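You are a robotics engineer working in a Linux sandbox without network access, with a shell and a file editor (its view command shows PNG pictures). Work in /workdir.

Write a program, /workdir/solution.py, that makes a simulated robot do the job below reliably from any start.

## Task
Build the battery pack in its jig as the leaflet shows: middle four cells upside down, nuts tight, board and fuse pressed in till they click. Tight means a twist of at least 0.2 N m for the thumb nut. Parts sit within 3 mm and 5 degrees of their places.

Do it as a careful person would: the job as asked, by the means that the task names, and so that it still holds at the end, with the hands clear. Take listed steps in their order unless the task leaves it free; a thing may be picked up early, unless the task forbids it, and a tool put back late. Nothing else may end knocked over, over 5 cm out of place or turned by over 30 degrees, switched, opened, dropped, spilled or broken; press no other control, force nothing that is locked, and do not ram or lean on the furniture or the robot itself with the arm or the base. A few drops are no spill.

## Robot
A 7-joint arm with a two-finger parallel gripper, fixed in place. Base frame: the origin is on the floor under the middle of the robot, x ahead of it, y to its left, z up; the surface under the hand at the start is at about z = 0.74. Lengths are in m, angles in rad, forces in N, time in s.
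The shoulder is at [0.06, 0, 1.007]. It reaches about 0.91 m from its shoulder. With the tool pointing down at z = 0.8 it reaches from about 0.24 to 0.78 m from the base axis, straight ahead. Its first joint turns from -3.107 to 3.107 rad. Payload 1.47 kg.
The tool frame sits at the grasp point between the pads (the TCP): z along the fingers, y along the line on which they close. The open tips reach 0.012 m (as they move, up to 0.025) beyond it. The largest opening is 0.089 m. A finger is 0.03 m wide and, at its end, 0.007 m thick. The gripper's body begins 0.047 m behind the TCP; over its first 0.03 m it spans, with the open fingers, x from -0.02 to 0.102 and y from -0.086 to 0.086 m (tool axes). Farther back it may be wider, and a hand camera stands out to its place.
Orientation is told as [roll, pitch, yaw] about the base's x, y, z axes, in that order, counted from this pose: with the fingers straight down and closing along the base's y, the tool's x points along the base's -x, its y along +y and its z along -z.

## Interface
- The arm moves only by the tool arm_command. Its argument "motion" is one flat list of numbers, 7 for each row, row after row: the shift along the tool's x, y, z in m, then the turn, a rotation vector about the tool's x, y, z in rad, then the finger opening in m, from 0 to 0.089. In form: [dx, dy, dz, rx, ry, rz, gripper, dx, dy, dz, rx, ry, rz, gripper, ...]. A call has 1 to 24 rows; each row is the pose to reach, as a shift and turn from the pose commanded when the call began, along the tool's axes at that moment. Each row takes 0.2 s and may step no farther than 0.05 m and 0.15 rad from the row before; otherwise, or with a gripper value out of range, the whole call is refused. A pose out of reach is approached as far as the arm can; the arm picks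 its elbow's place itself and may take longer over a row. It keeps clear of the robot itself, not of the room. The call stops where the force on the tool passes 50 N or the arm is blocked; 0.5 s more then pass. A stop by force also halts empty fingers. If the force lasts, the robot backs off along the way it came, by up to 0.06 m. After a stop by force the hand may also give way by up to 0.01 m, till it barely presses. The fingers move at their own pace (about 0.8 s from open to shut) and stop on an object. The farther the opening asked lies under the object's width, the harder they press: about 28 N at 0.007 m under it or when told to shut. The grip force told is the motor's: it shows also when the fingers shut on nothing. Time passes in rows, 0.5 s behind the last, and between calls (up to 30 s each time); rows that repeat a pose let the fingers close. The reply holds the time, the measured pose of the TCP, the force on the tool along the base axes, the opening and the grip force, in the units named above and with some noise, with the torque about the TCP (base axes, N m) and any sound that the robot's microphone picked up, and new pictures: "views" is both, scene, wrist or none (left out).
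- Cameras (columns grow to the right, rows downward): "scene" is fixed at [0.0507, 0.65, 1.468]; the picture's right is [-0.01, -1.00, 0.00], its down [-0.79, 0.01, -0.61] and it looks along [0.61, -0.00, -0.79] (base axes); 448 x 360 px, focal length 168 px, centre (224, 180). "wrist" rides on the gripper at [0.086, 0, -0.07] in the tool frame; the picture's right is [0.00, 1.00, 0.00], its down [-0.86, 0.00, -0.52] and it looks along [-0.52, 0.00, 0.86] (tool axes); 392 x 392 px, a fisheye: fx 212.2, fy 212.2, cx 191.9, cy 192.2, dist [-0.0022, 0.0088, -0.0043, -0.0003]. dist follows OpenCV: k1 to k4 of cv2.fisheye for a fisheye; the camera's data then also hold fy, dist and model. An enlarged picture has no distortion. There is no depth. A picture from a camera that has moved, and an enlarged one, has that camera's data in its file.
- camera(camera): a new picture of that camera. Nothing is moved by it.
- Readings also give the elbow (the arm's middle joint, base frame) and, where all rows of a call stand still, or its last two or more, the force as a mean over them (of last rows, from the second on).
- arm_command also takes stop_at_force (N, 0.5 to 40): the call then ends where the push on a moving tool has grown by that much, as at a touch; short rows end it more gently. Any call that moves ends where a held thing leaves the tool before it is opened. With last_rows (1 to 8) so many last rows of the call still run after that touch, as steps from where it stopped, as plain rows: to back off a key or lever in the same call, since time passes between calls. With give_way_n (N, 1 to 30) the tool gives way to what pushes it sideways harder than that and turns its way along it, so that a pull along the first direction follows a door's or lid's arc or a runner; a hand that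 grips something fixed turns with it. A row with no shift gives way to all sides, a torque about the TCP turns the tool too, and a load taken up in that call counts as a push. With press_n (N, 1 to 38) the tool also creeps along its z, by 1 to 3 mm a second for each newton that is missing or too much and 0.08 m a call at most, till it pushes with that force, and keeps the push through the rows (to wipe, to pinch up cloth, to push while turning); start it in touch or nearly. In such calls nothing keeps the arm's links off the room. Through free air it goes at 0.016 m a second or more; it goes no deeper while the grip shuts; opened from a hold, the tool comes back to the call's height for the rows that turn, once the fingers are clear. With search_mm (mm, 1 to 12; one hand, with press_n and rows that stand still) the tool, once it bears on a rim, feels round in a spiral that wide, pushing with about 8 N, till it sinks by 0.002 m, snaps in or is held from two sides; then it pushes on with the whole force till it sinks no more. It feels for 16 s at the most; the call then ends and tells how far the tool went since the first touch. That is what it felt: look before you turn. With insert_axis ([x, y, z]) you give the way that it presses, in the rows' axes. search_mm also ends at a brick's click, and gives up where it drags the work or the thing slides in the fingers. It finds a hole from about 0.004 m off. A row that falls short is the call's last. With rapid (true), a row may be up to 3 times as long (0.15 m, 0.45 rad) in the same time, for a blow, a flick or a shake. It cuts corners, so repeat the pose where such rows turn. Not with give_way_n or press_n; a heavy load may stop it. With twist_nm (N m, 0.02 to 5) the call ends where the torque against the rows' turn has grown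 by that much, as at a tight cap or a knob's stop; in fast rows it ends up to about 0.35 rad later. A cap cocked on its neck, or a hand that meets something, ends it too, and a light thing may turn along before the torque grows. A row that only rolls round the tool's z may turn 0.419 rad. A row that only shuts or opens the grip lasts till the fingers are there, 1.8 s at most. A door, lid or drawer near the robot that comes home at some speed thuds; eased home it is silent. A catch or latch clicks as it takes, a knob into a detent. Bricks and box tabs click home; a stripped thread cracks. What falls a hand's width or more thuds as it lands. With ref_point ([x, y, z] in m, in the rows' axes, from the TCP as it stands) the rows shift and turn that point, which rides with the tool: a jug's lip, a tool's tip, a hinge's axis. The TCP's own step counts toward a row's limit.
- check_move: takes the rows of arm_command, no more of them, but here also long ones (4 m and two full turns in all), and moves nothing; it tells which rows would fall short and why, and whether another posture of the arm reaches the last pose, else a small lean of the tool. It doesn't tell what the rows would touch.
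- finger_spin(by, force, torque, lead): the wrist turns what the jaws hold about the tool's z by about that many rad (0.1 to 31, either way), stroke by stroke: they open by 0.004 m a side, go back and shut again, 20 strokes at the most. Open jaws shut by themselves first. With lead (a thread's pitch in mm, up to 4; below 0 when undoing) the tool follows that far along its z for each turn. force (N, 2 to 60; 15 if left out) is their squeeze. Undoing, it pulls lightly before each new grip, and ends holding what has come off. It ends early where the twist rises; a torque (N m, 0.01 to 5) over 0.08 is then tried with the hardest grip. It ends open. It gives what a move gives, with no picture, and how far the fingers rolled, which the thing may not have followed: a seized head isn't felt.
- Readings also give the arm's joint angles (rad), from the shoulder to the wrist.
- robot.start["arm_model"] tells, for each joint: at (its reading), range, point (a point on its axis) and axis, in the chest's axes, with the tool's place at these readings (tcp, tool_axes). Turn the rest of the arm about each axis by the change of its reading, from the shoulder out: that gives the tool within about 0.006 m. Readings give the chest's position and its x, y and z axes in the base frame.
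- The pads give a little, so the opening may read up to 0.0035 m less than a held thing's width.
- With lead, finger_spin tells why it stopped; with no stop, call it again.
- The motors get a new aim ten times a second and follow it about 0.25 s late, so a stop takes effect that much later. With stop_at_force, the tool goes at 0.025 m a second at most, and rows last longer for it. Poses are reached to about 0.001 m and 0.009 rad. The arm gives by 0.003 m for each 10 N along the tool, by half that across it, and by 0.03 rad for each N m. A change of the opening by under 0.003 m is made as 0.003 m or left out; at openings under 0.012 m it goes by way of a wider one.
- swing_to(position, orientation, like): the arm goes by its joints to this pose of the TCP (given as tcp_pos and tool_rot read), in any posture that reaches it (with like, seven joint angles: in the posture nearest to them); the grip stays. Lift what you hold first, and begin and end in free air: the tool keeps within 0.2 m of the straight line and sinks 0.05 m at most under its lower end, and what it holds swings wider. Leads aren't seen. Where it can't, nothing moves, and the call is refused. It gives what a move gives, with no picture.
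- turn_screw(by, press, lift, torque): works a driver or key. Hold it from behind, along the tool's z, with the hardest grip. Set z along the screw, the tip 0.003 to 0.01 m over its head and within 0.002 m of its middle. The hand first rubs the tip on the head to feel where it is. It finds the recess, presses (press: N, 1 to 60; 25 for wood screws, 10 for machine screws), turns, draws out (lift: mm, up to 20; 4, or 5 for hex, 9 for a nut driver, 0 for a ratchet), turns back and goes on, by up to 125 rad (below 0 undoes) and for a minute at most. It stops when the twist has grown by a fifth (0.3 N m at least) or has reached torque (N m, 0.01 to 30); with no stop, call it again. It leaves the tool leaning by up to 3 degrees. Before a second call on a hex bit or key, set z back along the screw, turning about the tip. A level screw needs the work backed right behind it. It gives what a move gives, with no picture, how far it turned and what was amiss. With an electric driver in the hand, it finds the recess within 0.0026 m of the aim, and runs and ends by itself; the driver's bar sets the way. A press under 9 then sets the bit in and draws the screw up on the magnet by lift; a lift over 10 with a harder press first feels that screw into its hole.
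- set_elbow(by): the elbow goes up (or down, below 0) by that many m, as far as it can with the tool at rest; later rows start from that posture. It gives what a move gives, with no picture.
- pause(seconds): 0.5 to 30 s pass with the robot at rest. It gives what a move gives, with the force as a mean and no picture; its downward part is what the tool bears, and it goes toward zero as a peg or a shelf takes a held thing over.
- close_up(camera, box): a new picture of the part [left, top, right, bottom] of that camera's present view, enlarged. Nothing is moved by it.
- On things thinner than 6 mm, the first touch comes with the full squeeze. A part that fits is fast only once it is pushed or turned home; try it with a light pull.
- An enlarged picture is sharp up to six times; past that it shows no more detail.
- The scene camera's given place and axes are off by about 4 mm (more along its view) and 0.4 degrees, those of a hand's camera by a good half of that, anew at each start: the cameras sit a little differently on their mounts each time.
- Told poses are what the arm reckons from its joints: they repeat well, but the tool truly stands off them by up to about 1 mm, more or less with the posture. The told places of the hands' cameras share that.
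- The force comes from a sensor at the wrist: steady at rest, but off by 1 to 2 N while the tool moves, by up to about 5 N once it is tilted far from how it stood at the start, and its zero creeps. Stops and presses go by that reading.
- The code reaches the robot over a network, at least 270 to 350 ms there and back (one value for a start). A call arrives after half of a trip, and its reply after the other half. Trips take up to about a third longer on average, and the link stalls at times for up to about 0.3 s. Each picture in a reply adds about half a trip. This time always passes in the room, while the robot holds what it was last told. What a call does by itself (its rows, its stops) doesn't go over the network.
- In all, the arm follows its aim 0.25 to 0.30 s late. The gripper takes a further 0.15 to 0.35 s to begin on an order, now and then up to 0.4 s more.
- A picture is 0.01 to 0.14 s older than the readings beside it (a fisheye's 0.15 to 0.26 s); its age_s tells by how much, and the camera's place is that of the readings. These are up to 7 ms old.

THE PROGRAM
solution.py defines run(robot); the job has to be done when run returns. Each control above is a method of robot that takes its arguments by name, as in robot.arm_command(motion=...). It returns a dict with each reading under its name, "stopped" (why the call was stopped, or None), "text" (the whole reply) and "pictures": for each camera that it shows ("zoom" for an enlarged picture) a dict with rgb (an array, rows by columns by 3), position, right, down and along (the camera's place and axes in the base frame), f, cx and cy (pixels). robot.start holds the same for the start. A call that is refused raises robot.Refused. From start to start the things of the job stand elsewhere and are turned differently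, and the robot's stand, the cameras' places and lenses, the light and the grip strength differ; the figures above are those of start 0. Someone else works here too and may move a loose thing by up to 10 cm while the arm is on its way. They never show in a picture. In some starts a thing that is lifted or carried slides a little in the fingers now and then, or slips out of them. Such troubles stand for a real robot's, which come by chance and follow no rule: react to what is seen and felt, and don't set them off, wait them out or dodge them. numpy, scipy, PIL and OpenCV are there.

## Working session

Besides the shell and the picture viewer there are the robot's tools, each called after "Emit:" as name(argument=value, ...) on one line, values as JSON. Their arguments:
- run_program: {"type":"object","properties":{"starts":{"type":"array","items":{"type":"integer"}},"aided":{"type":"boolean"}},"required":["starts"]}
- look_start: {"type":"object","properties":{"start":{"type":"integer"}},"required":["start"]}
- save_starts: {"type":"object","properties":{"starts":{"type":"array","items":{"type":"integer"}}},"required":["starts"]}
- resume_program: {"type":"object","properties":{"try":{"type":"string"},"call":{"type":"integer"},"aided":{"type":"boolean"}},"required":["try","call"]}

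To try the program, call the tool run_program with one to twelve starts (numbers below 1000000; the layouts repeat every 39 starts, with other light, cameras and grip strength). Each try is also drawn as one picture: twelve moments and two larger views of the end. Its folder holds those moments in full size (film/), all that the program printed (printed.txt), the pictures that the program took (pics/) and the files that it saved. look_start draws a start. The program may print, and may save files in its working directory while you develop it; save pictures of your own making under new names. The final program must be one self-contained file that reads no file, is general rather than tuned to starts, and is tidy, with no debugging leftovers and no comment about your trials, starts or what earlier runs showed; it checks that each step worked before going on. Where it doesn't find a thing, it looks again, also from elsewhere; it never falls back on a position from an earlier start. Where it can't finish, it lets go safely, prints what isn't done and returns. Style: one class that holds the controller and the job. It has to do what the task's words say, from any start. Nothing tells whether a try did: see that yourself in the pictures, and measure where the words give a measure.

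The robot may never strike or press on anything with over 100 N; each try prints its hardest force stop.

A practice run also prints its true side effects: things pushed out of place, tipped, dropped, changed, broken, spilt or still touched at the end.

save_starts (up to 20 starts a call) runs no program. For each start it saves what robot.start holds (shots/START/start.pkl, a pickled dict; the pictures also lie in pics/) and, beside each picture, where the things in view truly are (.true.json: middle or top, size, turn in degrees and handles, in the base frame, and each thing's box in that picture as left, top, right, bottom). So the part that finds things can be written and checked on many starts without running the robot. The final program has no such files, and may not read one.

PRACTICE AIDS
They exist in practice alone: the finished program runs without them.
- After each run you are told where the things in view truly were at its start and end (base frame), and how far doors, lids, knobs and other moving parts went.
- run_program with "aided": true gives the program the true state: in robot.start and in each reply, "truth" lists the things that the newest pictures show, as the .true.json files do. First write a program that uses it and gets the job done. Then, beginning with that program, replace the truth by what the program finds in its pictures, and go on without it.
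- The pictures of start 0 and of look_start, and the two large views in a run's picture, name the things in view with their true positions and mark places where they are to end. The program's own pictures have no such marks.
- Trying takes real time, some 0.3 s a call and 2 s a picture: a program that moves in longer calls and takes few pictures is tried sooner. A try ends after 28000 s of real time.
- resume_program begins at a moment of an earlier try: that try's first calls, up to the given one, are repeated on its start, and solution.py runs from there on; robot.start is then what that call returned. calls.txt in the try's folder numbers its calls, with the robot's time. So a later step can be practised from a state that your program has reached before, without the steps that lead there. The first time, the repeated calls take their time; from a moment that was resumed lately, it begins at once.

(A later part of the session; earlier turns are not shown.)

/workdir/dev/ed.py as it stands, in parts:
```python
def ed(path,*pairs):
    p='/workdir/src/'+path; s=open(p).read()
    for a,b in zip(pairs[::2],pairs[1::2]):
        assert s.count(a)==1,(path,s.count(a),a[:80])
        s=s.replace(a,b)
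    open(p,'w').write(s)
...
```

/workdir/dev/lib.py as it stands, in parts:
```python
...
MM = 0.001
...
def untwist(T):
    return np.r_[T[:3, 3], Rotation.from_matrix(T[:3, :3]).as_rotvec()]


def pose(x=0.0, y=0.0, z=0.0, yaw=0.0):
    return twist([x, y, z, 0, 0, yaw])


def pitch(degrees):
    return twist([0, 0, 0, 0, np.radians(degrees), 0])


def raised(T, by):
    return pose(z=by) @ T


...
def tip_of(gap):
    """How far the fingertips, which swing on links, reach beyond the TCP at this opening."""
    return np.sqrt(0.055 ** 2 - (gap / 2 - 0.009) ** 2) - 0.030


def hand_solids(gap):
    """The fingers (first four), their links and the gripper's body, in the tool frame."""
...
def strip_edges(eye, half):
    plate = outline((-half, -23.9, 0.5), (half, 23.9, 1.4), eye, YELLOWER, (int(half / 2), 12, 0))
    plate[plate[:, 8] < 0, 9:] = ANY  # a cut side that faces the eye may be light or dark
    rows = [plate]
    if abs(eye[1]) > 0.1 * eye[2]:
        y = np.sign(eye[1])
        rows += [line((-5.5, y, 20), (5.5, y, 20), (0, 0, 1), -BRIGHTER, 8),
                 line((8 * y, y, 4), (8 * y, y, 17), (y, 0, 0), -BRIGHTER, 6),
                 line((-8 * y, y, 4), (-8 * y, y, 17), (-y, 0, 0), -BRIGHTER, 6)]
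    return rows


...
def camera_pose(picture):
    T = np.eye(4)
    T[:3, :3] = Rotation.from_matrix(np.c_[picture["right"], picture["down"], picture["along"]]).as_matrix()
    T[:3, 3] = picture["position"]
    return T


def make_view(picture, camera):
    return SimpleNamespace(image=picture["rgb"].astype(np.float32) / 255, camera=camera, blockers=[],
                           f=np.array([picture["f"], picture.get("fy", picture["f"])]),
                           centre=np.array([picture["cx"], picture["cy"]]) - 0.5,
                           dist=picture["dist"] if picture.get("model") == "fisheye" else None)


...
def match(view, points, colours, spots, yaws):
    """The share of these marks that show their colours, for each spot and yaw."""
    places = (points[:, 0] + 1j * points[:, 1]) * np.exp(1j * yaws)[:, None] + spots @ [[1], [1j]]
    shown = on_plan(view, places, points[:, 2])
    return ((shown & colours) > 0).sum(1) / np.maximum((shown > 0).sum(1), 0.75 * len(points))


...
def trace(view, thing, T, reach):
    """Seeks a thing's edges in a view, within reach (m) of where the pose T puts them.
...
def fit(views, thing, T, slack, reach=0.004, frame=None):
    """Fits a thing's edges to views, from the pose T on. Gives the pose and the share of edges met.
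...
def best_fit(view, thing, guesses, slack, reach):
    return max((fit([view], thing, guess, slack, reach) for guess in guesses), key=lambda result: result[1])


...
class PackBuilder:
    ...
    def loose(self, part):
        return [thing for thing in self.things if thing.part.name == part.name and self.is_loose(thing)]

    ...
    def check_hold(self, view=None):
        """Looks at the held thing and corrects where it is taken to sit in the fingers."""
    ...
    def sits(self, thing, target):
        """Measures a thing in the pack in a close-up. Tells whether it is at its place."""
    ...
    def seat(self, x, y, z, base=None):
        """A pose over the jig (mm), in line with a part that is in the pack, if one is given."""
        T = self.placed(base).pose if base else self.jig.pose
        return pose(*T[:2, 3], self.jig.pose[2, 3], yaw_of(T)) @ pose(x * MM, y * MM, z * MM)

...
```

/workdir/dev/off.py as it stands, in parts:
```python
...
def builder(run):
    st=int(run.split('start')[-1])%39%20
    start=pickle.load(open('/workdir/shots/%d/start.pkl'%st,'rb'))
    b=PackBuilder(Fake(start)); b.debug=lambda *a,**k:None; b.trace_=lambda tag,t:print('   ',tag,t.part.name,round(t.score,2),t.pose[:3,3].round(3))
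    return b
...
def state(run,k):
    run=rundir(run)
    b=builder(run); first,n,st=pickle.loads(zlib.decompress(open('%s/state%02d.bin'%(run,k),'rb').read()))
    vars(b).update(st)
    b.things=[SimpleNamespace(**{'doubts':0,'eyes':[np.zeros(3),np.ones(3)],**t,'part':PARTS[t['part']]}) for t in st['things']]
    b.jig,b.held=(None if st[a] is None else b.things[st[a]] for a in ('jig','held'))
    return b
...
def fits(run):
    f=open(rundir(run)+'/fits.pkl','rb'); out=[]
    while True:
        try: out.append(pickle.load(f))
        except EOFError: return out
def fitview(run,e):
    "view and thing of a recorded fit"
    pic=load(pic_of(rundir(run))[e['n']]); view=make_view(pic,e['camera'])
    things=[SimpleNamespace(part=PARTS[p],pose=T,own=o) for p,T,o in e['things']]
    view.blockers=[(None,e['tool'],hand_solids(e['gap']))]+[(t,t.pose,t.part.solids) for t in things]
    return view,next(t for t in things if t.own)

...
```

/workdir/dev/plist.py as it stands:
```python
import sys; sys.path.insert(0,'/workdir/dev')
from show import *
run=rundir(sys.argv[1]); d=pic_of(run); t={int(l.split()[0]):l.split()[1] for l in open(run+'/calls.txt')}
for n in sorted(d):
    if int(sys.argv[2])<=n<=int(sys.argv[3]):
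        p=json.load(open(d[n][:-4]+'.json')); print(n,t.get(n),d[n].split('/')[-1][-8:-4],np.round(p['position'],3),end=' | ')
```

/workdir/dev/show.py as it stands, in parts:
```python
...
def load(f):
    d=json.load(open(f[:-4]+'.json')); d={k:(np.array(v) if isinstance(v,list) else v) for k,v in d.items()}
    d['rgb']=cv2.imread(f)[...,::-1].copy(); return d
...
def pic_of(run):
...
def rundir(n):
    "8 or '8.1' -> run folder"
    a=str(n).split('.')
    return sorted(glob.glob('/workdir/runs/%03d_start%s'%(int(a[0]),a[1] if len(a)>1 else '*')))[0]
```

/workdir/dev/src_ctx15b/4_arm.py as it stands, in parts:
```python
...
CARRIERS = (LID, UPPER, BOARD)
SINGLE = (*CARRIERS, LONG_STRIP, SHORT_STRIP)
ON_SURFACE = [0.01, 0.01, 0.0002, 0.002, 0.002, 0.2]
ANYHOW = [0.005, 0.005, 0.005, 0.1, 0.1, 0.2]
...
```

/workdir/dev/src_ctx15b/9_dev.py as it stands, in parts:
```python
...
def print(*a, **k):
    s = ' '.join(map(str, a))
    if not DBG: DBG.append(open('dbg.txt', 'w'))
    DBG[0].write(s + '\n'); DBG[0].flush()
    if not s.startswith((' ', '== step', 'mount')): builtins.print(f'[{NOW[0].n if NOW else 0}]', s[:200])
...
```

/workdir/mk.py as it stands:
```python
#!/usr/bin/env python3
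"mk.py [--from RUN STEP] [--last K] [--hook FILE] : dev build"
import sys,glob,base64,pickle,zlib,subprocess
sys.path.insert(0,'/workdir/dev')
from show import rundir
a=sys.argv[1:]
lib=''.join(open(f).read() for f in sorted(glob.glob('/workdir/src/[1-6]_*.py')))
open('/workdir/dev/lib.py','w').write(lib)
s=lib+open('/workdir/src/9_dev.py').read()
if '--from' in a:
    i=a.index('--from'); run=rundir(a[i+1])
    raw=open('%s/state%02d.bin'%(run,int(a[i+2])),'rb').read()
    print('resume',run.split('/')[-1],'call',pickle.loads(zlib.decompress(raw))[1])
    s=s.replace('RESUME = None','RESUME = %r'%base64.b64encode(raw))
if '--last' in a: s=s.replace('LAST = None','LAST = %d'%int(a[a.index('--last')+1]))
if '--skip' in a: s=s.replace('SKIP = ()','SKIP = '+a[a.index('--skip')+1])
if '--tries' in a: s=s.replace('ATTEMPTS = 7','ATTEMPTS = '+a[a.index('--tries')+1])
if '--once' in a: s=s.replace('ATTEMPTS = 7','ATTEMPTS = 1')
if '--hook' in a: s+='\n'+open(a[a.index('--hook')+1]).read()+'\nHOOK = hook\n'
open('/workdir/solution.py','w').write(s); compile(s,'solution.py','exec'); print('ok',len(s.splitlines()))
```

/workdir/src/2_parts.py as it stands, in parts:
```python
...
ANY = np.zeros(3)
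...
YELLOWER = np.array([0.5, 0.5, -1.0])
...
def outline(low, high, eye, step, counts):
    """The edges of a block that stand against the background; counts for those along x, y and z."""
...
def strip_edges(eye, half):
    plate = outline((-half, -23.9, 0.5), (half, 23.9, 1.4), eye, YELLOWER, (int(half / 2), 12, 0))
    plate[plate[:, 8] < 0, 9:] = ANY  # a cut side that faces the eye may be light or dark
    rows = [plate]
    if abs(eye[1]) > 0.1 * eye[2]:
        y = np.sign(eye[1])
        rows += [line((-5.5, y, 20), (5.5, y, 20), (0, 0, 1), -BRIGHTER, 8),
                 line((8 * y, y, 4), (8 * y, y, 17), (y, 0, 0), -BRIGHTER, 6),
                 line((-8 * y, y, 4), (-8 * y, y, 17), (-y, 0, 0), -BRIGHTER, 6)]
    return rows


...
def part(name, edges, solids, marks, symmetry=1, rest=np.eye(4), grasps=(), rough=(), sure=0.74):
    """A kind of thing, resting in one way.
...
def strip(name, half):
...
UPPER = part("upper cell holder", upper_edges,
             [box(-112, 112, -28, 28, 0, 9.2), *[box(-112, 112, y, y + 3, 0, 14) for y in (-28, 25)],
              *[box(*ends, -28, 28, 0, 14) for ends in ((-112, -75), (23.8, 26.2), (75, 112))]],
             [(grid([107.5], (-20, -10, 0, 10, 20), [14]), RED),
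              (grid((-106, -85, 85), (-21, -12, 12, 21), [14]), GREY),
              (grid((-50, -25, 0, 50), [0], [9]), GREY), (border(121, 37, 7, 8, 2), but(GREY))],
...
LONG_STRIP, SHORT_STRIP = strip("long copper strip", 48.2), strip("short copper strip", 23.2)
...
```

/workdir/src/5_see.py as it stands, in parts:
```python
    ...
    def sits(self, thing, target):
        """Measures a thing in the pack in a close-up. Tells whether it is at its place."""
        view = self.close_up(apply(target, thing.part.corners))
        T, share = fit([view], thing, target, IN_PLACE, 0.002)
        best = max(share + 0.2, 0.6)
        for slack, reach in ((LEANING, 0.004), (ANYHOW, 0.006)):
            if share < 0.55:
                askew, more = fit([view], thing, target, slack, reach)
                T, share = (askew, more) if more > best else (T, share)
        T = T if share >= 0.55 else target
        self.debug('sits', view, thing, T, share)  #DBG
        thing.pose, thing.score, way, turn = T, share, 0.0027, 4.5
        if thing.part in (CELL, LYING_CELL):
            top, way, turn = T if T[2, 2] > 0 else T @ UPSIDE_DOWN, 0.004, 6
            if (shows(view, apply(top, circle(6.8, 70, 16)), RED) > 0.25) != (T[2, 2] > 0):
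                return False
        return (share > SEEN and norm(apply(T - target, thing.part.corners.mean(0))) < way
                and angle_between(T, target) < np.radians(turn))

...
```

```bash
cd /workdir/dev; cat >> t_hold2.py <<'E'
    for r in R:
        if r[0]=='slid 3' and r[4]>2: print(r[1],np.round(r[3:7],2),r[7:])
E
python3 t_hold2.py 063 061 060 059 058 057 056 055 | tail -14; python3 - <<'E'
from off import *
for run,n in (('63.30',417),('61.199',432)):
    e=next(e for e in fits(run) if e['n']==n and e['tag']=='hold')
    view,th=fitview(run,e); T0=raised(e['before'],0.003); pinch=e['tool']@pose(z=tip_of(e['gap'])-0.006)
    for slide,turn in product((0,0.005),(0,8,-8)):
        g=raised(pinch @ pitch(turn) @ inv(pinch) @ T0, -slide)
        T,s=fit([view],th,g,[0.003, 0.0005, 0.004, 0.03, 0.1, 0.01],0.004,pinch)
        l,nn,f=trace(view,th,T,0.0005)
        print(run,slide,turn,round(s,2),len(l),(untwist(inv(e['before'])@T)*1000).round(1))
E
```

```text
slid 6   short  58 ok 58.0 low [0.83 0.86 0.89 0.89] med 0.94 xy rms 0.98 max 2.6 z 0.94 2.2 tilt max 4.5
('as is', 'short', np.True_, np.float64(0.6666666666666666), np.float64(0.5700216893071856), np.float64(0.08346519619628623), np.float64(0.17993119719965017), '63.211', 745)
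('as is', 'short', np.True_, np.float64(0.8888888888888888), np.float64(0.7603543773358786), np.float64(2.1152645961012295), np.float64(3.5266729422617975), '63.211', 800)
('as is', 'short', np.True_, np.float64(0.6571428571428571), np.float64(1.2702567752239533), np.float64(0.14246801374961926), np.float64(0.1928469118310006), '55.62', 500)
long  [0.98 3.45 0.06 0.41] ('61.203', 561)
long  [1.   3.08 0.37 0.25] ('61.206', 465)
short [0.97 2.59 0.86 1.04] ('61.199', 462)
long  [0.97 4.14 0.03 0.14] ('61.208', 519)
long  [0.97 3.9  0.02 0.18] ('60.102', 591)
long  [0.98 3.36 0.54 0.21] ('60.24', 520)
long  [1.   3.47 1.19 0.18] ('60.27', 476)
short [0.94 2.21 0.8  0.46] ('55.60', 493)
long  [0.97 4.13 0.57 0.28] ('55.160', 418)
long  [0.98 4.35 0.73 0.22] ('55.65', 421)
63.30 0 0 0.95 58 [-0.1  0.2  0.   6.9  0.1  1.5]
63.30 0 8 0.97 58 [-0.1  0.2  0.   7.  -0.8  1.3]
63.30 0 -8 0.95 58 [-0.1  0.2  0.   6.9  2.3  1.3]
63.30 0.005 0 0.97 58 [-0.1  0.2  0.   7.1  0.3  1.3]
63.30 0.005 8 0.97 58 [-0.1  0.2 -0.   7.2 -1.2  1.3]
63.30 0.005 -8 0.95 58 [-0.1  0.2  0.   6.9  1.9  1.4]
61.199 0 0 0.93 58 [-0.2  0.  -0.  -0.7  0.9 -0.5]
61.199 0 8 0.93 58 [-0.1  0.  -0.  -0.8 -0.2 -0.5]
61.199 0 -8 0.93 58 [-0.2  0.  -0.  -0.5  2.5 -0.7]
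61.199 0.005 0 0.93 58 [-0.2  0.  -0.  -0.3  0.9 -0.5]
61.199 0.005 8 0.93 58 [-0.1  0.  -0.  -0.3  0.  -0.5]
61.199 0.005 -8 0.95 58 [-0.2  0.  -0.  -0.3  1.9 -0.6]
```

```bash
cd /workdir/dev; cp lib.py /tmp/lib_keep.py; sed -i '/plate\[plate\[:, 8\] < 0, 9:\] = ANY/d' lib.py; python3 t_hold2.py 063 061 060 059 058 057 056 055; cp /tmp/lib_keep.py lib.py; echo; sed -i 's/plate\[plate\[:, 8\] < 0, 9:\] = ANY/plate[plate[:, 8] < 0, 9:] = np.array([1.0, -0.3, -0.7])/' lib.py; python3 t_hold2.py 063 061 060 059 058 057 056 055 | head -10; cp /tmp/lib_keep.py lib.py
```

```text
as is    long   41 ok 41.0 low [0.75 0.81 0.83 0.84] med 0.88 xy rms 0.82 max 1.9 z 0.63 1.8 tilt max 0.9
as is    short  58 ok 58.0 low [0.67 0.72 0.75 0.75] med 0.86 xy rms 0.77 max 1.4 z 0.89 2.3 tilt max 3.6
pitch -6 long   41 ok 41.0 low [0.83 0.84 0.84 0.85] med 0.93 xy rms 0.91 max 2.0 z 0.65 1.6 tilt max 0.8
pitch -6 short  58 ok 58.0 low [0.66 0.67 0.67 0.67] med 0.86 xy rms 0.82 max 1.8 z 0.91 2.1 tilt max 6.2
pitch 8  long   41 ok 41.0 low [0.84 0.85 0.85 0.86] med 0.93 xy rms 0.95 max 2.0 z 0.63 1.6 tilt max 0.9
pitch 8  short  58 ok 58.0 low [0.71 0.75 0.78 0.81] med 0.86 xy rms 0.78 max 1.4 z 0.87 1.8 tilt max 8.0
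slid 3   long   41 ok 41.0 low [0.75 0.84 0.85 0.85] med 0.93 xy rms 0.94 max 2.0 z 0.74 2.6 tilt max 0.8
slid 3   short  58 ok 58.0 low [0.66 0.7  0.75 0.81] med 0.86 xy rms 0.79 max 1.4 z 1.08 3.1 tilt max 3.8
slid 6   long   41 ok 41.0 low [0.85 0.85 0.86 0.89] med 0.93 xy rms 0.95 max 2.0 z 0.66 1.6 tilt max 0.8
slid 6   short  58 ok 58.0 low [0.75 0.81 0.81 0.81] med 0.87 xy rms 0.83 max 1.5 z 0.95 2.3 tilt max 4.2
('as is', 'short', np.True_, np.float64(0.8611111111111112), np.float64(1.2977130044972465), np.float64(2.3329412238897174), np.float64(3.635877415971319), '63.211', 651)
('as is', 'short', np.True_, np.float64(0.8888888888888888), np.float64(0.7599947106045488), np.float64(2.1064703784592353), np.float64(3.492378887527153), '63.211', 800)
('as is', 'short', np.True_, np.float64(0.6666666666666666), np.float64(0.5066611957285253), np.float64(0.04539054265129128), np.float64(0.10811311780688697), '63.37', 637)

as is    long   41 ok 41.0 low [0.71 0.81 0.83 0.83] med 0.87 xy rms 0.80 max 1.8 z 0.62 1.6 tilt max 0.9
as is    short  58 ok 58.0 low [0.67 0.7  0.72 0.72] med 0.81 xy rms 0.80 max 1.4 z 0.87 2.1 tilt max 3.5
pitch -6 long   41 ok 41.0 low [0.83 0.84 0.84 0.85] med 0.89 xy rms 0.89 max 1.9 z 0.66 1.6 tilt max 0.8
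pitch -6 short  58 ok 58.0 low [0.62 0.66 0.67 0.67] med 0.81 xy rms 0.87 max 1.6 z 0.89 2.1 tilt max 6.2
pitch 8  long   41 ok 41.0 low [0.83 0.84 0.84 0.85] med 0.90 xy rms 0.93 max 1.9 z 0.64 1.6 tilt max 0.9
pitch 8  short  58 ok 57.0 low [0.5  0.71 0.72 0.72] med 0.83 xy rms 0.88 max 2.2 z 0.85 1.8 tilt max 8.0
slid 3   long   41 ok 41.0 low [0.77 0.84 0.84 0.85] med 0.89 xy rms 0.91 max 1.9 z 0.74 2.6 tilt max 0.8
slid 3   short  58 ok 58.0 low [0.65 0.7  0.72 0.75] med 0.83 xy rms 0.89 max 2.2 z 1.01 3.0 tilt max 3.8
slid 6   long   41 ok 41.0 low [0.83 0.85 0.86 0.86] med 0.91 xy rms 0.96 max 1.9 z 0.66 1.6 tilt max 0.8
slid 6   short  58 ok 58.0 low [0.62 0.72 0.75 0.75] med 0.86 xy rms 0.92 max 2.2 z 0.94 2.3 tilt max 4.2
```

```bash
cd /workdir/dev; cat > e.py <<'E'
from ed import ed
ed('2_parts.py',
'''    plate = outline((-half, -23.9, 0.5), (half, 23.9, 1.4), eye, YELLOWER, (int(half / 2), 12, 0))
    plate[plate[:, 8] < 0, 9:] = ANY  # a cut side that faces the eye may be light or dark
    rows = [plate]
''','''    rows = [outline((-half, -23.9, 0.5), (half, 23.9, 1.4), eye, YELLOWER, (int(half / 2), 12, 0))]
''')
E
python3 e.py; cd ..; ./build.sh lib; cd dev; cat > t_sits2.py <<'E'
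from off import *
import collections,os,multiprocessing as mp
def check(run,view,th,target):
    b=builder(rundir(run)); res=[]
    b.debug=lambda tag,v,t,T,s:res.append((T,s)); b.close_up=lambda p:view
    th.pose=target; view.blockers=[(t,target if t is th else T,s) for t,T,s in view.blockers]
    ok=b.sits(th,target); return ok,res[-1][1],res[-1][0]
def one(d):
    run=d.split('/')[-1]; run='%d.%s'%(int(run[:3]),run.split('start')[1]); out=[]
    try: F=fits(run)
    except Exception as x: return out
    for e in F:
        if not any(k in e['part'] for k in sys.argv[1].split(',')) or e['tag']!='sits': continue
        try: view,th=fitview(run,e)
        except Exception as x: continue
        for x,y,z in ((0,0,0),(4,0,0),(-4,0,0),(8,0,-4),(-8,0,-4),(12,0,-4),(-12,0,-4),(12,0,0),(0,4,-4),(0,0,-4),(0,0,-2)):
            ok,s,T=check(run,view,th,e['before']@pose(x*MM,y*MM,z*MM))
            out.append((e['part'][:6],(x,y,z),ok,s,norm(T[:3,3]-e['T'][:3,3])*1000))
    return out
if __name__=='__main__':
    ds=[d for r in sys.argv[2:] for d in glob.glob('/workdir/runs/%s_start*'%r)]
    R=[x for o in mp.Pool(2).map(one,ds) for x in o]
    D=collections.defaultdict(list)
    for r in R: D[r[:2]].append(r[2:])
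    for k in sorted(D):
        a=np.array(D[k]); print(k,len(a),'accepted',a[:,0].sum(),'share',np.percentile(a[:,1],[0,10,50,90,100]).round(2),'found',(a[:,2]<2).sum())
E
time python3 t_sits2.py strip 063 061 060 059 058 057 056 055
```

```text
2431 solution.py
('long c', (-12, 0, -4)) 36 accepted 12.0 share [0.43 0.45 0.64 0.67 0.67] found 0
('long c', (-8, 0, -4)) 36 accepted 23.0 share [0.45 0.46 0.49 0.68 0.7 ] found 0
('long c', (-4, 0, 0)) 36 accepted 36.0 share [0.64 0.67 0.68 0.71 0.78] found 0
('long c', (0, 0, -4)) 36 accepted 4.0 share [0.56 0.82 1.   1.   1.  ] found 32
('long c', (0, 0, -2)) 36 accepted 36.0 share [0.66 0.69 1.   1.   1.  ] found 29
('long c', (0, 0, 0)) 36 accepted 36.0 share [0.83 1.   1.   1.   1.  ] found 36
('long c', (0, 4, -4)) 36 accepted 0.0 share [1. 1. 1. 1. 1.] found 36
('long c', (4, 0, 0)) 36 accepted 36.0 share [0.64 0.67 0.8  0.8  0.8 ] found 0
('long c', (8, 0, -4)) 36 accepted 0.0 share [0.45 0.64 0.77 0.78 0.79] found 0
('long c', (12, 0, -4)) 36 accepted 2.0 share [0.5  0.7  0.73 0.79 0.79] found 0
('long c', (12, 0, 0)) 36 accepted 36.0 share [0.7  0.7  0.73 0.73 0.73] found 0
('short ', (-12, 0, -4)) 36 accepted 3.0 share [0.39 0.43 0.45 0.45 0.5 ] found 0
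('short ', (-8, 0, -4)) 36 accepted 32.0 share [0.4  0.45 0.45 0.47 0.61] found 0
('short ', (-4, 0, 0)) 36 accepted 1.0 share [0.65 1.   1.   1.   1.  ] found 35
('short ', (0, 0, -4)) 36 accepted 5.0 share [0.61 0.82 1.   1.   1.  ] found 31
('short ', (0, 0, -2)) 36 accepted 36.0 share [0.56 0.65 0.76 0.85 1.  ] found 7
('short ', (0, 0, 0)) 36 accepted 36.0 share [0.98 1.   1.   1.   1.  ] found 36
('short ', (0, 4, -4)) 36 accepted 9.0 share [0.   0.65 1.   1.   1.  ] found 23
('short ', (4, 0, 0)) 36 accepted 29.0 share [0.59 0.65 0.65 1.   1.  ] found 7
('short ', (8, 0, -4)) 36 accepted 6.0 share [0.4  0.45 0.45 0.47 0.53] found 0
('short ', (12, 0, -4)) 36 accepted 7.0 share [0.37 0.44 0.44 0.47 0.5 ] found 0
('short ', (12, 0, 0)) 36 accepted 36.0 share [0.47 0.47 0.53 0.53 0.59] found 0
real	0m12.327s
user	0m22.295s
sys	0m0.225s
```

```bash
cd /workdir/dev; cat > e.py <<'E'
from ed import ed
ed('5_see.py',
'''        T = T if share >= 0.55 else target
''','''        if thing.part in STRIPS and share < 0.82:
            shifted, more = best_fit(view, thing, [target @ pose(k * 0.004) for k in range(-4, 5)], ANYHOW, 0.004)
            T, share = (shifted, more) if more > max(share + 0.12, 0.82) else (T, share)
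        T = T if share >= 0.55 else target
''')
ed('4_arm.py',
'''SINGLE = (*CARRIERS, LONG_STRIP, SHORT_STRIP)
''','''STRIPS = (LONG_STRIP, SHORT_STRIP)
SINGLE = CARRIERS + STRIPS
''')
E
python3 e.py; cd ..; ./build.sh lib; cd dev; python3 t_sits2.py strip 063 061 060 059 058 057 056 055;  python3 t_sits2.py upper,lid,board,fuse 063 061 060; python3 plist.py 62.30 400 470
```

```text
2431 solution.py
('long c', (-12, 0, -4)) 36 accepted 0.0 share [1. 1. 1. 1. 1.] found 36
('long c', (-8, 0, -4)) 36 accepted 0.0 share [1. 1. 1. 1. 1.] found 36
('long c', (-4, 0, 0)) 36 accepted 0.0 share [1. 1. 1. 1. 1.] found 36
('long c', (0, 0, -4)) 36 accepted 0.0 share [1. 1. 1. 1. 1.] found 36
('long c', (0, 0, -2)) 36 accepted 36.0 share [0.83 1.   1.   1.   1.  ] found 36
('long c', (0, 0, 0)) 36 accepted 36.0 share [0.83 1.   1.   1.   1.  ] found 36
('long c', (0, 4, -4)) 36 accepted 0.0 share [1. 1. 1. 1. 1.] found 36
('long c', (4, 0, 0)) 36 accepted 0.0 share [1. 1. 1. 1. 1.] found 36
('long c', (8, 0, -4)) 36 accepted 0.0 share [1. 1. 1. 1. 1.] found 36
('long c', (12, 0, -4)) 36 accepted 0.0 share [1. 1. 1. 1. 1.] found 36
('long c', (12, 0, 0)) 36 accepted 0.0 share [1. 1. 1. 1. 1.] found 36
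('short ', (-12, 0, -4)) 36 accepted 0.0 share [0.96 1.   1.   1.   1.  ] found 35
('short ', (-8, 0, -4)) 36 accepted 0.0 share [0.96 1.   1.   1.   1.  ] found 35
('short ', (-4, 0, 0)) 36 accepted 0.0 share [0.96 1.   1.   1.   1.  ] found 36
('short ', (0, 0, -4)) 36 accepted 1.0 share [0.96 1.   1.   1.   1.  ] found 35
('short ', (0, 0, -2)) 36 accepted 33.0 share [0.9 1.  1.  1.  1. ] found 33
('short ', (0, 0, 0)) 36 accepted 36.0 share [0.98 1.   1.   1.   1.  ] found 36
('short ', (0, 4, -4)) 36 accepted 8.0 share [0.   0.69 1.   1.   1.  ] found 25
('short ', (4, 0, 0)) 36 accepted 0.0 share [0.98 1.   1.   1.   1.  ] found 36
('short ', (8, 0, -4)) 36 accepted 0.0 share [0.96 1.   1.   1.   1.  ] found 35
('short ', (12, 0, -4)) 36 accepted 0.0 share [0.96 1.   1.   1.   1.  ] found 35
('short ', (12, 0, 0)) 36 accepted 0.0 share [0.98 1.   1.   1.   1.  ] found 36
('circui', (-12, 0, -4)) 46 accepted 0.0 share [0.12 0.14 0.23 0.28 0.37] found 0
('circui', (-8, 0, -4)) 46 accepted 0.0 share [0.18 0.23 0.32 0.86 0.86] found 19
('circui', (-4, 0, 0)) 46 accepted 46.0 share [0.66 0.67 0.68 0.72 0.76] found 0
('circui', (0, 0, -4)) 46 accepted 0.0 share [0.99 1.   1.   1.   1.  ] found 46
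('circui', (0, 0, -2)) 46 accepted 46.0 share [0.6  0.68 0.84 0.88 0.89] found 28
('circui', (0, 0, 0)) 46 accepted 46.0 share [0.76 1.   1.   1.   1.  ] found 46
('circui', (0, 4, -4)) 46 accepted 0.0 share [0.17 1.   1.   1.   1.  ] found 45
('circui', (4, 0, 0)) 46 accepted 46.0 share [0.67 0.67 0.68 0.75 0.76] found 0
('circui', (8, 0, -4)) 46 accepted 0.0 share [0.13 0.16 0.27 0.3  0.86] found 1
('circui', (12, 0, -4)) 46 accepted 0.0 share [0.18 0.24 0.26 0.3  0.33] found 0
('circui', (12, 0, 0)) 46 accepted 46.0 share [0.47 0.51 0.51 0.53 0.61] found 0
('clamp ', (-12, 0, -4)) 23 accepted 0.0 share [0.2  0.23 0.27 0.35 0.37] found 0
('clamp ', (-8, 0, -4)) 23 accepted 0.0 share [0.23 0.27 0.43 0.64 0.65] found 0
('clamp ', (-4, 0, 0)) 23 accepted 23.0 share [0.53 0.59 0.61 0.64 0.64] found 0
('clamp ', (0, 0, -4)) 23 accepted 6.0 share [0.57 0.58 0.96 0.99 1.  ] found 17
('clamp ', (0, 0, -2)) 23 accepted 22.0 share [0.55 0.61 0.71 0.81 0.94] found 1
('clamp ', (0, 0, 0)) 23 accepted 23.0 share [0.93 0.94 0.96 0.99 1.  ] found 23
('clamp ', (0, 4, -4)) 23 accepted 0.0 share [0.16 0.64 0.96 0.99 0.99] found 17
('clamp ', (4, 0, 0)) 23 accepted 23.0 share [0.54 0.57 0.6  0.62 0.64] found 0
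('clamp ', (8, 0, -4)) 23 accepted 0.0 share [0.2  0.24 0.6  0.62 0.65] found 0
('clamp ', (12, 0, -4)) 23 accepted 0.0 share [0.13 0.16 0.26 0.35 0.4 ] found 0
('clamp ', (12, 0, 0)) 23 accepted 11.0 share [0.4  0.42 0.44 0.52 0.52] found 0
('fuse', (-12, 0, -4)) 44 accepted 0.0 share [0.   0.06 0.09 0.2  0.29] found 0
('fuse', (-8, 0, -4)) 44 accepted 1.0 share [0.06 0.18 0.38 0.41 1.  ] found 1
('fuse', (-4, 0, 0)) 44 accepted 0.0 share [0.1  0.48 0.79 1.   1.  ] found 38
('fuse', (0, 0, -4)) 44 accepted 41.0 share [0.33 0.67 0.67 0.84 1.  ] found 5
('fuse', (0, 0, -2)) 44 accepted 40.0 share [0.65 0.67 0.67 0.93 1.  ] found 4
('fuse', (0, 0, 0)) 44 accepted 44.0 share [0.65 0.75 0.75 0.88 1.  ] found 41
('fuse', (0, 4, -4)) 44 accepted 27.0 share [0.22 0.47 0.6  1.   1.  ] found 15
('fuse', (4, 0, 0)) 44 accepted 2.0 share [0.67 0.75 1.   1.   1.  ] found 42
('fuse', (8, 0, -4)) 44 accepted 15.0 share [0.11 0.13 0.2  0.63 0.93] found 2
('fuse', (12, 0, -4)) 44 accepted 0.0 share [0.   0.08 0.2  0.4  0.67] found 0
('fuse', (12, 0, 0)) 44 accepted 0.0 share [0.   0.   0.12 0.29 0.38] found 0
('upper ', (-12, 0, -4)) 28 accepted 0.0 share [0.29 0.32 0.37 0.4  0.43] found 0
('upper ', (-8, 0, -4)) 28 accepted 12.0 share [0.34 0.38 0.44 0.53 0.56] found 0
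('upper ', (-4, 0, 0)) 28 accepted 28.0 share [0.53 0.57 0.62 0.66 0.68] found 0
('upper ', (0, 0, -4)) 28 accepted 21.0 share [0.55 0.59 0.66 0.98 1.  ] found 7
('upper ', (0, 0, -2)) 28 accepted 27.0 share [0.55 0.56 0.63 1.   1.  ] found 14
('upper ', (0, 0, 0)) 28 accepted 28.0 share [0.94 0.95 0.98 0.99 1.  ] found 28
('upper ', (0, 4, -4)) 28 accepted 9.0 share [0.31 0.46 0.74 0.99 1.  ] found 14
('upper ', (4, 0, 0)) 28 accepted 28.0 share [0.55 0.58 0.6  0.63 0.77] found 1
('upper ', (8, 0, -4)) 28 accepted 2.0 share [0.26 0.34 0.42 0.61 0.63] found 0
('upper ', (12, 0, -4)) 28 accepted 2.0 share [0.31 0.32 0.35 0.44 0.62] found 0
('upper ', (12, 0, 0)) 28 accepted 28.0 share [0.45 0.47 0.5  0.51 0.6 ] found 0
401 771.1 zoom [0.493 0.284 0.946] | 408 782.9 zoom [0.492 0.285 0.968] | 412 788.5 rist [0.273 0.227 0.902] | 414 790.7 zoom [0.273 0.227 0.903] | 423 811.0 zoom [0.353 0.424 0.939] | 426 814.5 zoom [0.361 0.416 0.937] | 433 824.7 zoom [0.361 0.415 0.987] | 436 829.6 rist [0.669 0.263 0.919] | 438 831.7 zoom [0.669 0.263 0.919] | 447 849.8 zoom [0.517 0.26  0.955] | 
```

```bash
cd /workdir/dev; python3 - <<'E'
from off import *
b=state('63.30',14); run=rundir('62.30')
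def view_at(n,gap):
    pic=load(pic_of(run)[n]); b.tool=camera_pose(pic)@inv(b.mount); b.gap=gap
    v=make_view(pic,camera_pose(pic)@b.mount_error); v.blockers=[(None,b.tool,hand_solids(gap))]+[(t,t.pose,t.part.solids) for t in b.things]
    return v
th=b.loose(LONG_STRIP)[0]; target=b.seat(-25.4,0,76,UPPER)
th.pose=target
b.debug=lambda tag,v,t,T,s,*a:print(tag,round(s,2),(untwist(inv(target)@T)*1000).round(1))
v=view_at(433,0.05); b.close_up=lambda p:v
print('sits',b.sits(th,target))
g=LONG_STRIP.grasps[0]
for n in (423,426):
    b.held=th; b.grasp=g; v=view_at(n,0.002); th.pose=b.tool@inv(g.tool); v=view_at(n,0.002); target=th.pose
    print(n,b.check_hold(v))
E
```

```text
sits 0.97 [ 12.6   0.6   1.6   4.3 -19.4  -2.5]
sits False
hold 0.86 [-0.1  0.2  0.3  0.3 -0.3  1. ]
423 True
hold 0.98 [-0.   0.2  0.3  0.4 -0.2  0.9]
426 True
```

```bash
cd /workdir; python3 - <<'E'
import glob,re,numpy as np
for f in sorted(glob.glob('runs/05[5-9]_*/fits.txt')+glob.glob('runs/06*_*/fits.txt')):
    for l in open(f):
        m=re.match(r'\s*\[(\d+)\] hold (.*?) share ([\d.]+) change \[(.*?)\] \[(.*?)\].*?(?:\| vs .*?\[(.*?)\].*)?$',l)
        if not m or 'strip' in m[2]: continue
        ch=np.array(m[4].split(),float); er=np.array(m[6].split(),float) if m[6] else np.zeros(3)
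        if np.abs(er).max()>3 and 'cell'!=m[2] and 'lying' not in m[2] or float(m[3])<0.55 and 'cell'!=m[2][-4:]: print(f.split('/')[1],l.strip()[:170])
E
cp -r src dev/src_ctx16a; ./mk.py
```

```text
055_start59 [668] hold tumbled fuse share 0.00 change [-0.  0.  0.] [-0. -0.  0.] at [0.2809 0.3207 0.8094]
059_start5 [62] hold tumbled fuse share 0.00 change [-0. -0.  0.] [-0.  0. -0.] at [0.4995 0.4362 0.809 ]
059_start6 [83] hold tumbled fuse share 0.00 change [0. 0. 0.] [-0.  0. -0.] at [0.4684 0.0995 0.8094]
059_start63 [120] hold upper cell holder share 0.41 change [-0.1  0.  -0. ] [-0. -0. -0.] at [0.3965 0.3818 0.8577]
060_start102 [788] hold tumbled fuse share 0.00 change [0. 0. 0.] [0. 0. 0.] at [0.3079 0.2922 0.8088]
060_start5 [408] hold tumbled fuse share 0.00 change [ 0.  0. -0.] [-0. -0. -0.] at [0.4998 0.4358 0.8092]
060_start6 [427] hold tumbled fuse share 0.00 change [-0.  0. -0.] [-0.  0.  0.] at [0.5483 0.3879 0.8094]
060_start6 [691] hold tumbled fuse share 0.00 change [-0. -0.  0.] [-0. -0.  0.] at [0.5322 0.4036 0.8089]
060_start6 [722] hold tumbled fuse share 0.00 change [-0.  0. -0.] [ 0. -0. -0.] at [0.5327 0.4035 0.8091]
060_start6 [753] hold tumbled fuse share 0.00 change [-0. -0. -0.] [ 0. -0. -0.] at [0.5321 0.4041 0.8093]
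060_start6 [784] hold tumbled fuse share 0.00 change [-0. -0. -0.] [-0.  0.  0.] at [0.5321 0.404  0.8087]
060_start6 [815] hold tumbled fuse share 0.00 change [-0.  0. -0.] [ 0. -0.  0.] at [0.5322 0.4037 0.8093]
060_start6 [846] hold tumbled fuse share 0.00 change [ 0. -0. -0.] [-0. -0. -0.] at [0.5323 0.404  0.8091]
060_start6 [881] hold tumbled fuse share 0.00 change [-0.  0. -0.] [-0.  0.  0.] at [0.5325 0.4034 0.8089]
060_start6 [912] hold tumbled fuse share 0.00 change [ 0.  0. -0.] [ 0. -0. -0.] at [0.5323 0.404  0.8087]
060_start6 [943] hold tumbled fuse share 0.00 change [-0. -0. -0.] [ 0. -0. -0.] at [0.5321 0.4039 0.8089]
060_start6 [974] hold tumbled fuse share 0.00 change [ 0. -0. -0.] [-0. -0. -0.] at [0.5323 0.4039 0.8098]
060_start6 [1005] hold tumbled fuse share 0.00 change [-0. -0. -0.] [-0. -0. -0.] at [0.532  0.4037 0.8091]
060_start6 [1036] hold tumbled fuse share 0.00 change [0. 0. 0.] [-0.  0. -0.] at [0.5324 0.4036 0.8086]
060_start6 [1070] hold tumbled fuse share 0.00 change [0. 0. 0.] [ 0. -0. -0.] at [0.5321 0.4039 0.8088]
060_start6 [1101] hold tumbled fuse share 0.00 change [-0.  0. -0.] [-0.  0.  0.] at [0.5325 0.4036 0.8096]
060_start6 [1132] hold tumbled fuse share 0.00 change [ 0. -0. -0.] [-0.  0.  0.] at [0.5327 0.4041 0.8093]
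060_start6 [1163] hold tumbled fuse share 0.00 change [-0.  0. -0.] [ 0. -0. -0.] at [0.5322 0.4032 0.8088]
060_start6 [1194] hold tumbled fuse share 0.00 change [ 0.  0. -0.] [ 0.  0. -0.] at [0.5324 0.4038 0.8089]
060_start6 [1225] hold tumbled fuse share 0.00 change [-0. -0. -0.] [-0.  0.  0.] at [0.5323 0.4036 0.8092]
060_start6 [1259] hold tumbled fuse share 0.00 change [0. 0. 0.] [-0.  0.  0.] at [0.5324 0.4035 0.8085]
060_start6 [1290] hold tumbled fuse share 0.00 change [-0.  0.  0.] [-0. -0. -0.] at [0.5323 0.4039 0.8091]
060_start6 [1321] hold tumbled fuse share 0.00 change [-0. -0. -0.] [ 0. -0. -0.] at [0.5321 0.404  0.809 ]
060_start6 [1352] hold tumbled fuse share 0.00 change [-0. -0.  0.] [0. 0. 0.] at [0.5319 0.404  0.8097]
060_start6 [1384] hold tumbled fuse share 0.00 change [-0. -0. -0.] [ 0.  0. -0.] at [0.5327 0.4035 0.8093]
060_start6 [1415] hold tumbled fuse share 0.00 change [0. 0. 0.] [0. 0. 0.] at [0.5324 0.404  0.8095]
060_start6 [1449] hold tumbled fuse share 0.00 change [-0. -0.  0.] [-0. -0.  0.] at [0.5322 0.4038 0.8091]
060_start6 [1480] hold tumbled fuse share 0.00 change [0. 0. 0.] [ 0.  0. -0.] at [0.5328 0.4037 0.8095]
060_start6 [1512] hold tumbled fuse share 0.00 change [ 0.  0. -0.] [-0. -0.  0.] at [0.5322 0.4041 0.8091]
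060_start6 [1543] hold tumbled fuse share 0.00 change [-0.  0.  0.] [-0.  0.  0.] at [0.5322 0.4041 0.8082]
060_start6 [1574] hold tumbled fuse share 0.00 change [0. 0. 0.] [-0. -0.  0.] at [0.532  0.4038 0.8087]
060_start6 [1605] hold tumbled fuse share 0.00 change [0. 0. 0.] [-0. -0. -0.] at [0.5324 0.4035 0.8093]
060_start6 [1640] hold tumbled fuse share 0.00 change [-0.  0. -0.] [0. 0. 0.] at [0.5323 0.4037 0.8093]
060_start6 [1671] hold tumbled fuse share 0.00 change [0. 0. 0.] [ 0. -0. -0.] at [0.5325 0.4034 0.8091]
060_start6 [1702] hold tumbled fuse share 0.00 change [ 0.  0. -0.] [ 0. -0. -0.] at [0.5323 0.4037 0.8081]
060_start6 [1733] hold tumbled fuse share 0.00 change [ 0.  0. -0.] [-0. -0.  0.] at [0.5325 0.4034 0.8094]
060_start6 [1765] hold tumbled fuse share 0.00 change [0. 0. 0.] [ 0.  0. -0.] at [0.5324 0.4039 0.8089]
060_start6 [1796] hold tumbled fuse share 0.00 change [-0. -0.  0.] [-0. -0.  0.] at [0.5321 0.4041 0.8093]
060_start6 [1830] hold tumbled fuse share 0.00 change [0. 0. 0.] [ 0. -0. -0.] at [0.5321 0.4042 0.809 ]
060_start6 [1861] hold tumbled fuse share 0.00 change [0. 0. 0.] [0. 0. 0.] at [0.532  0.4041 0.8091]
060_start6 [1892] hold tumbled fuse share 0.00 change [0. 0. 0.] [-0. -0.  0.] at [0.5321 0.4037 0.8088]
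060_start6 [1923] hold tumbled fuse share 0.00 change [-0.  0.  0.] [-0. -0.  0.] at [0.5326 0.4038 0.8088]
060_start6 [1954] hold tumbled fuse share 0.00 change [ 0.  0. -0.] [-0. -0. -0.] at [0.5318 0.404  0.8084]
060_start6 [1985] hold tumbled fuse share 0.00 change [ 0.  0. -0.] [0. 0. 0.] at [0.5319 0.404  0.8088]
060_start66 [683] hold fuse share 0.71 change [ 0.  -0.  -0.1] [ 0. -0. -0.] at [0.4167 0.4317 0.8521] | vs short copper [-16.3  15.7  18.1] tilt 0
061_start6 [450] hold tumbled fuse share 0.00 change [-0.  0.  0.] [-0. -0. -0.] at [0.5484 0.388  0.8092]
061_start6 [728] hold tumbled fuse share 0.00 change [-0.  0. -0.] [-0.  0.  0.] at [0.3404 0.2435 0.8091]
063_start37 [416] hold tumbled fuse share 0.00 change [0. 0. 0.] [ 0. -0. -0.] at [0.5323 0.3876 0.8092]
ok 2436
```

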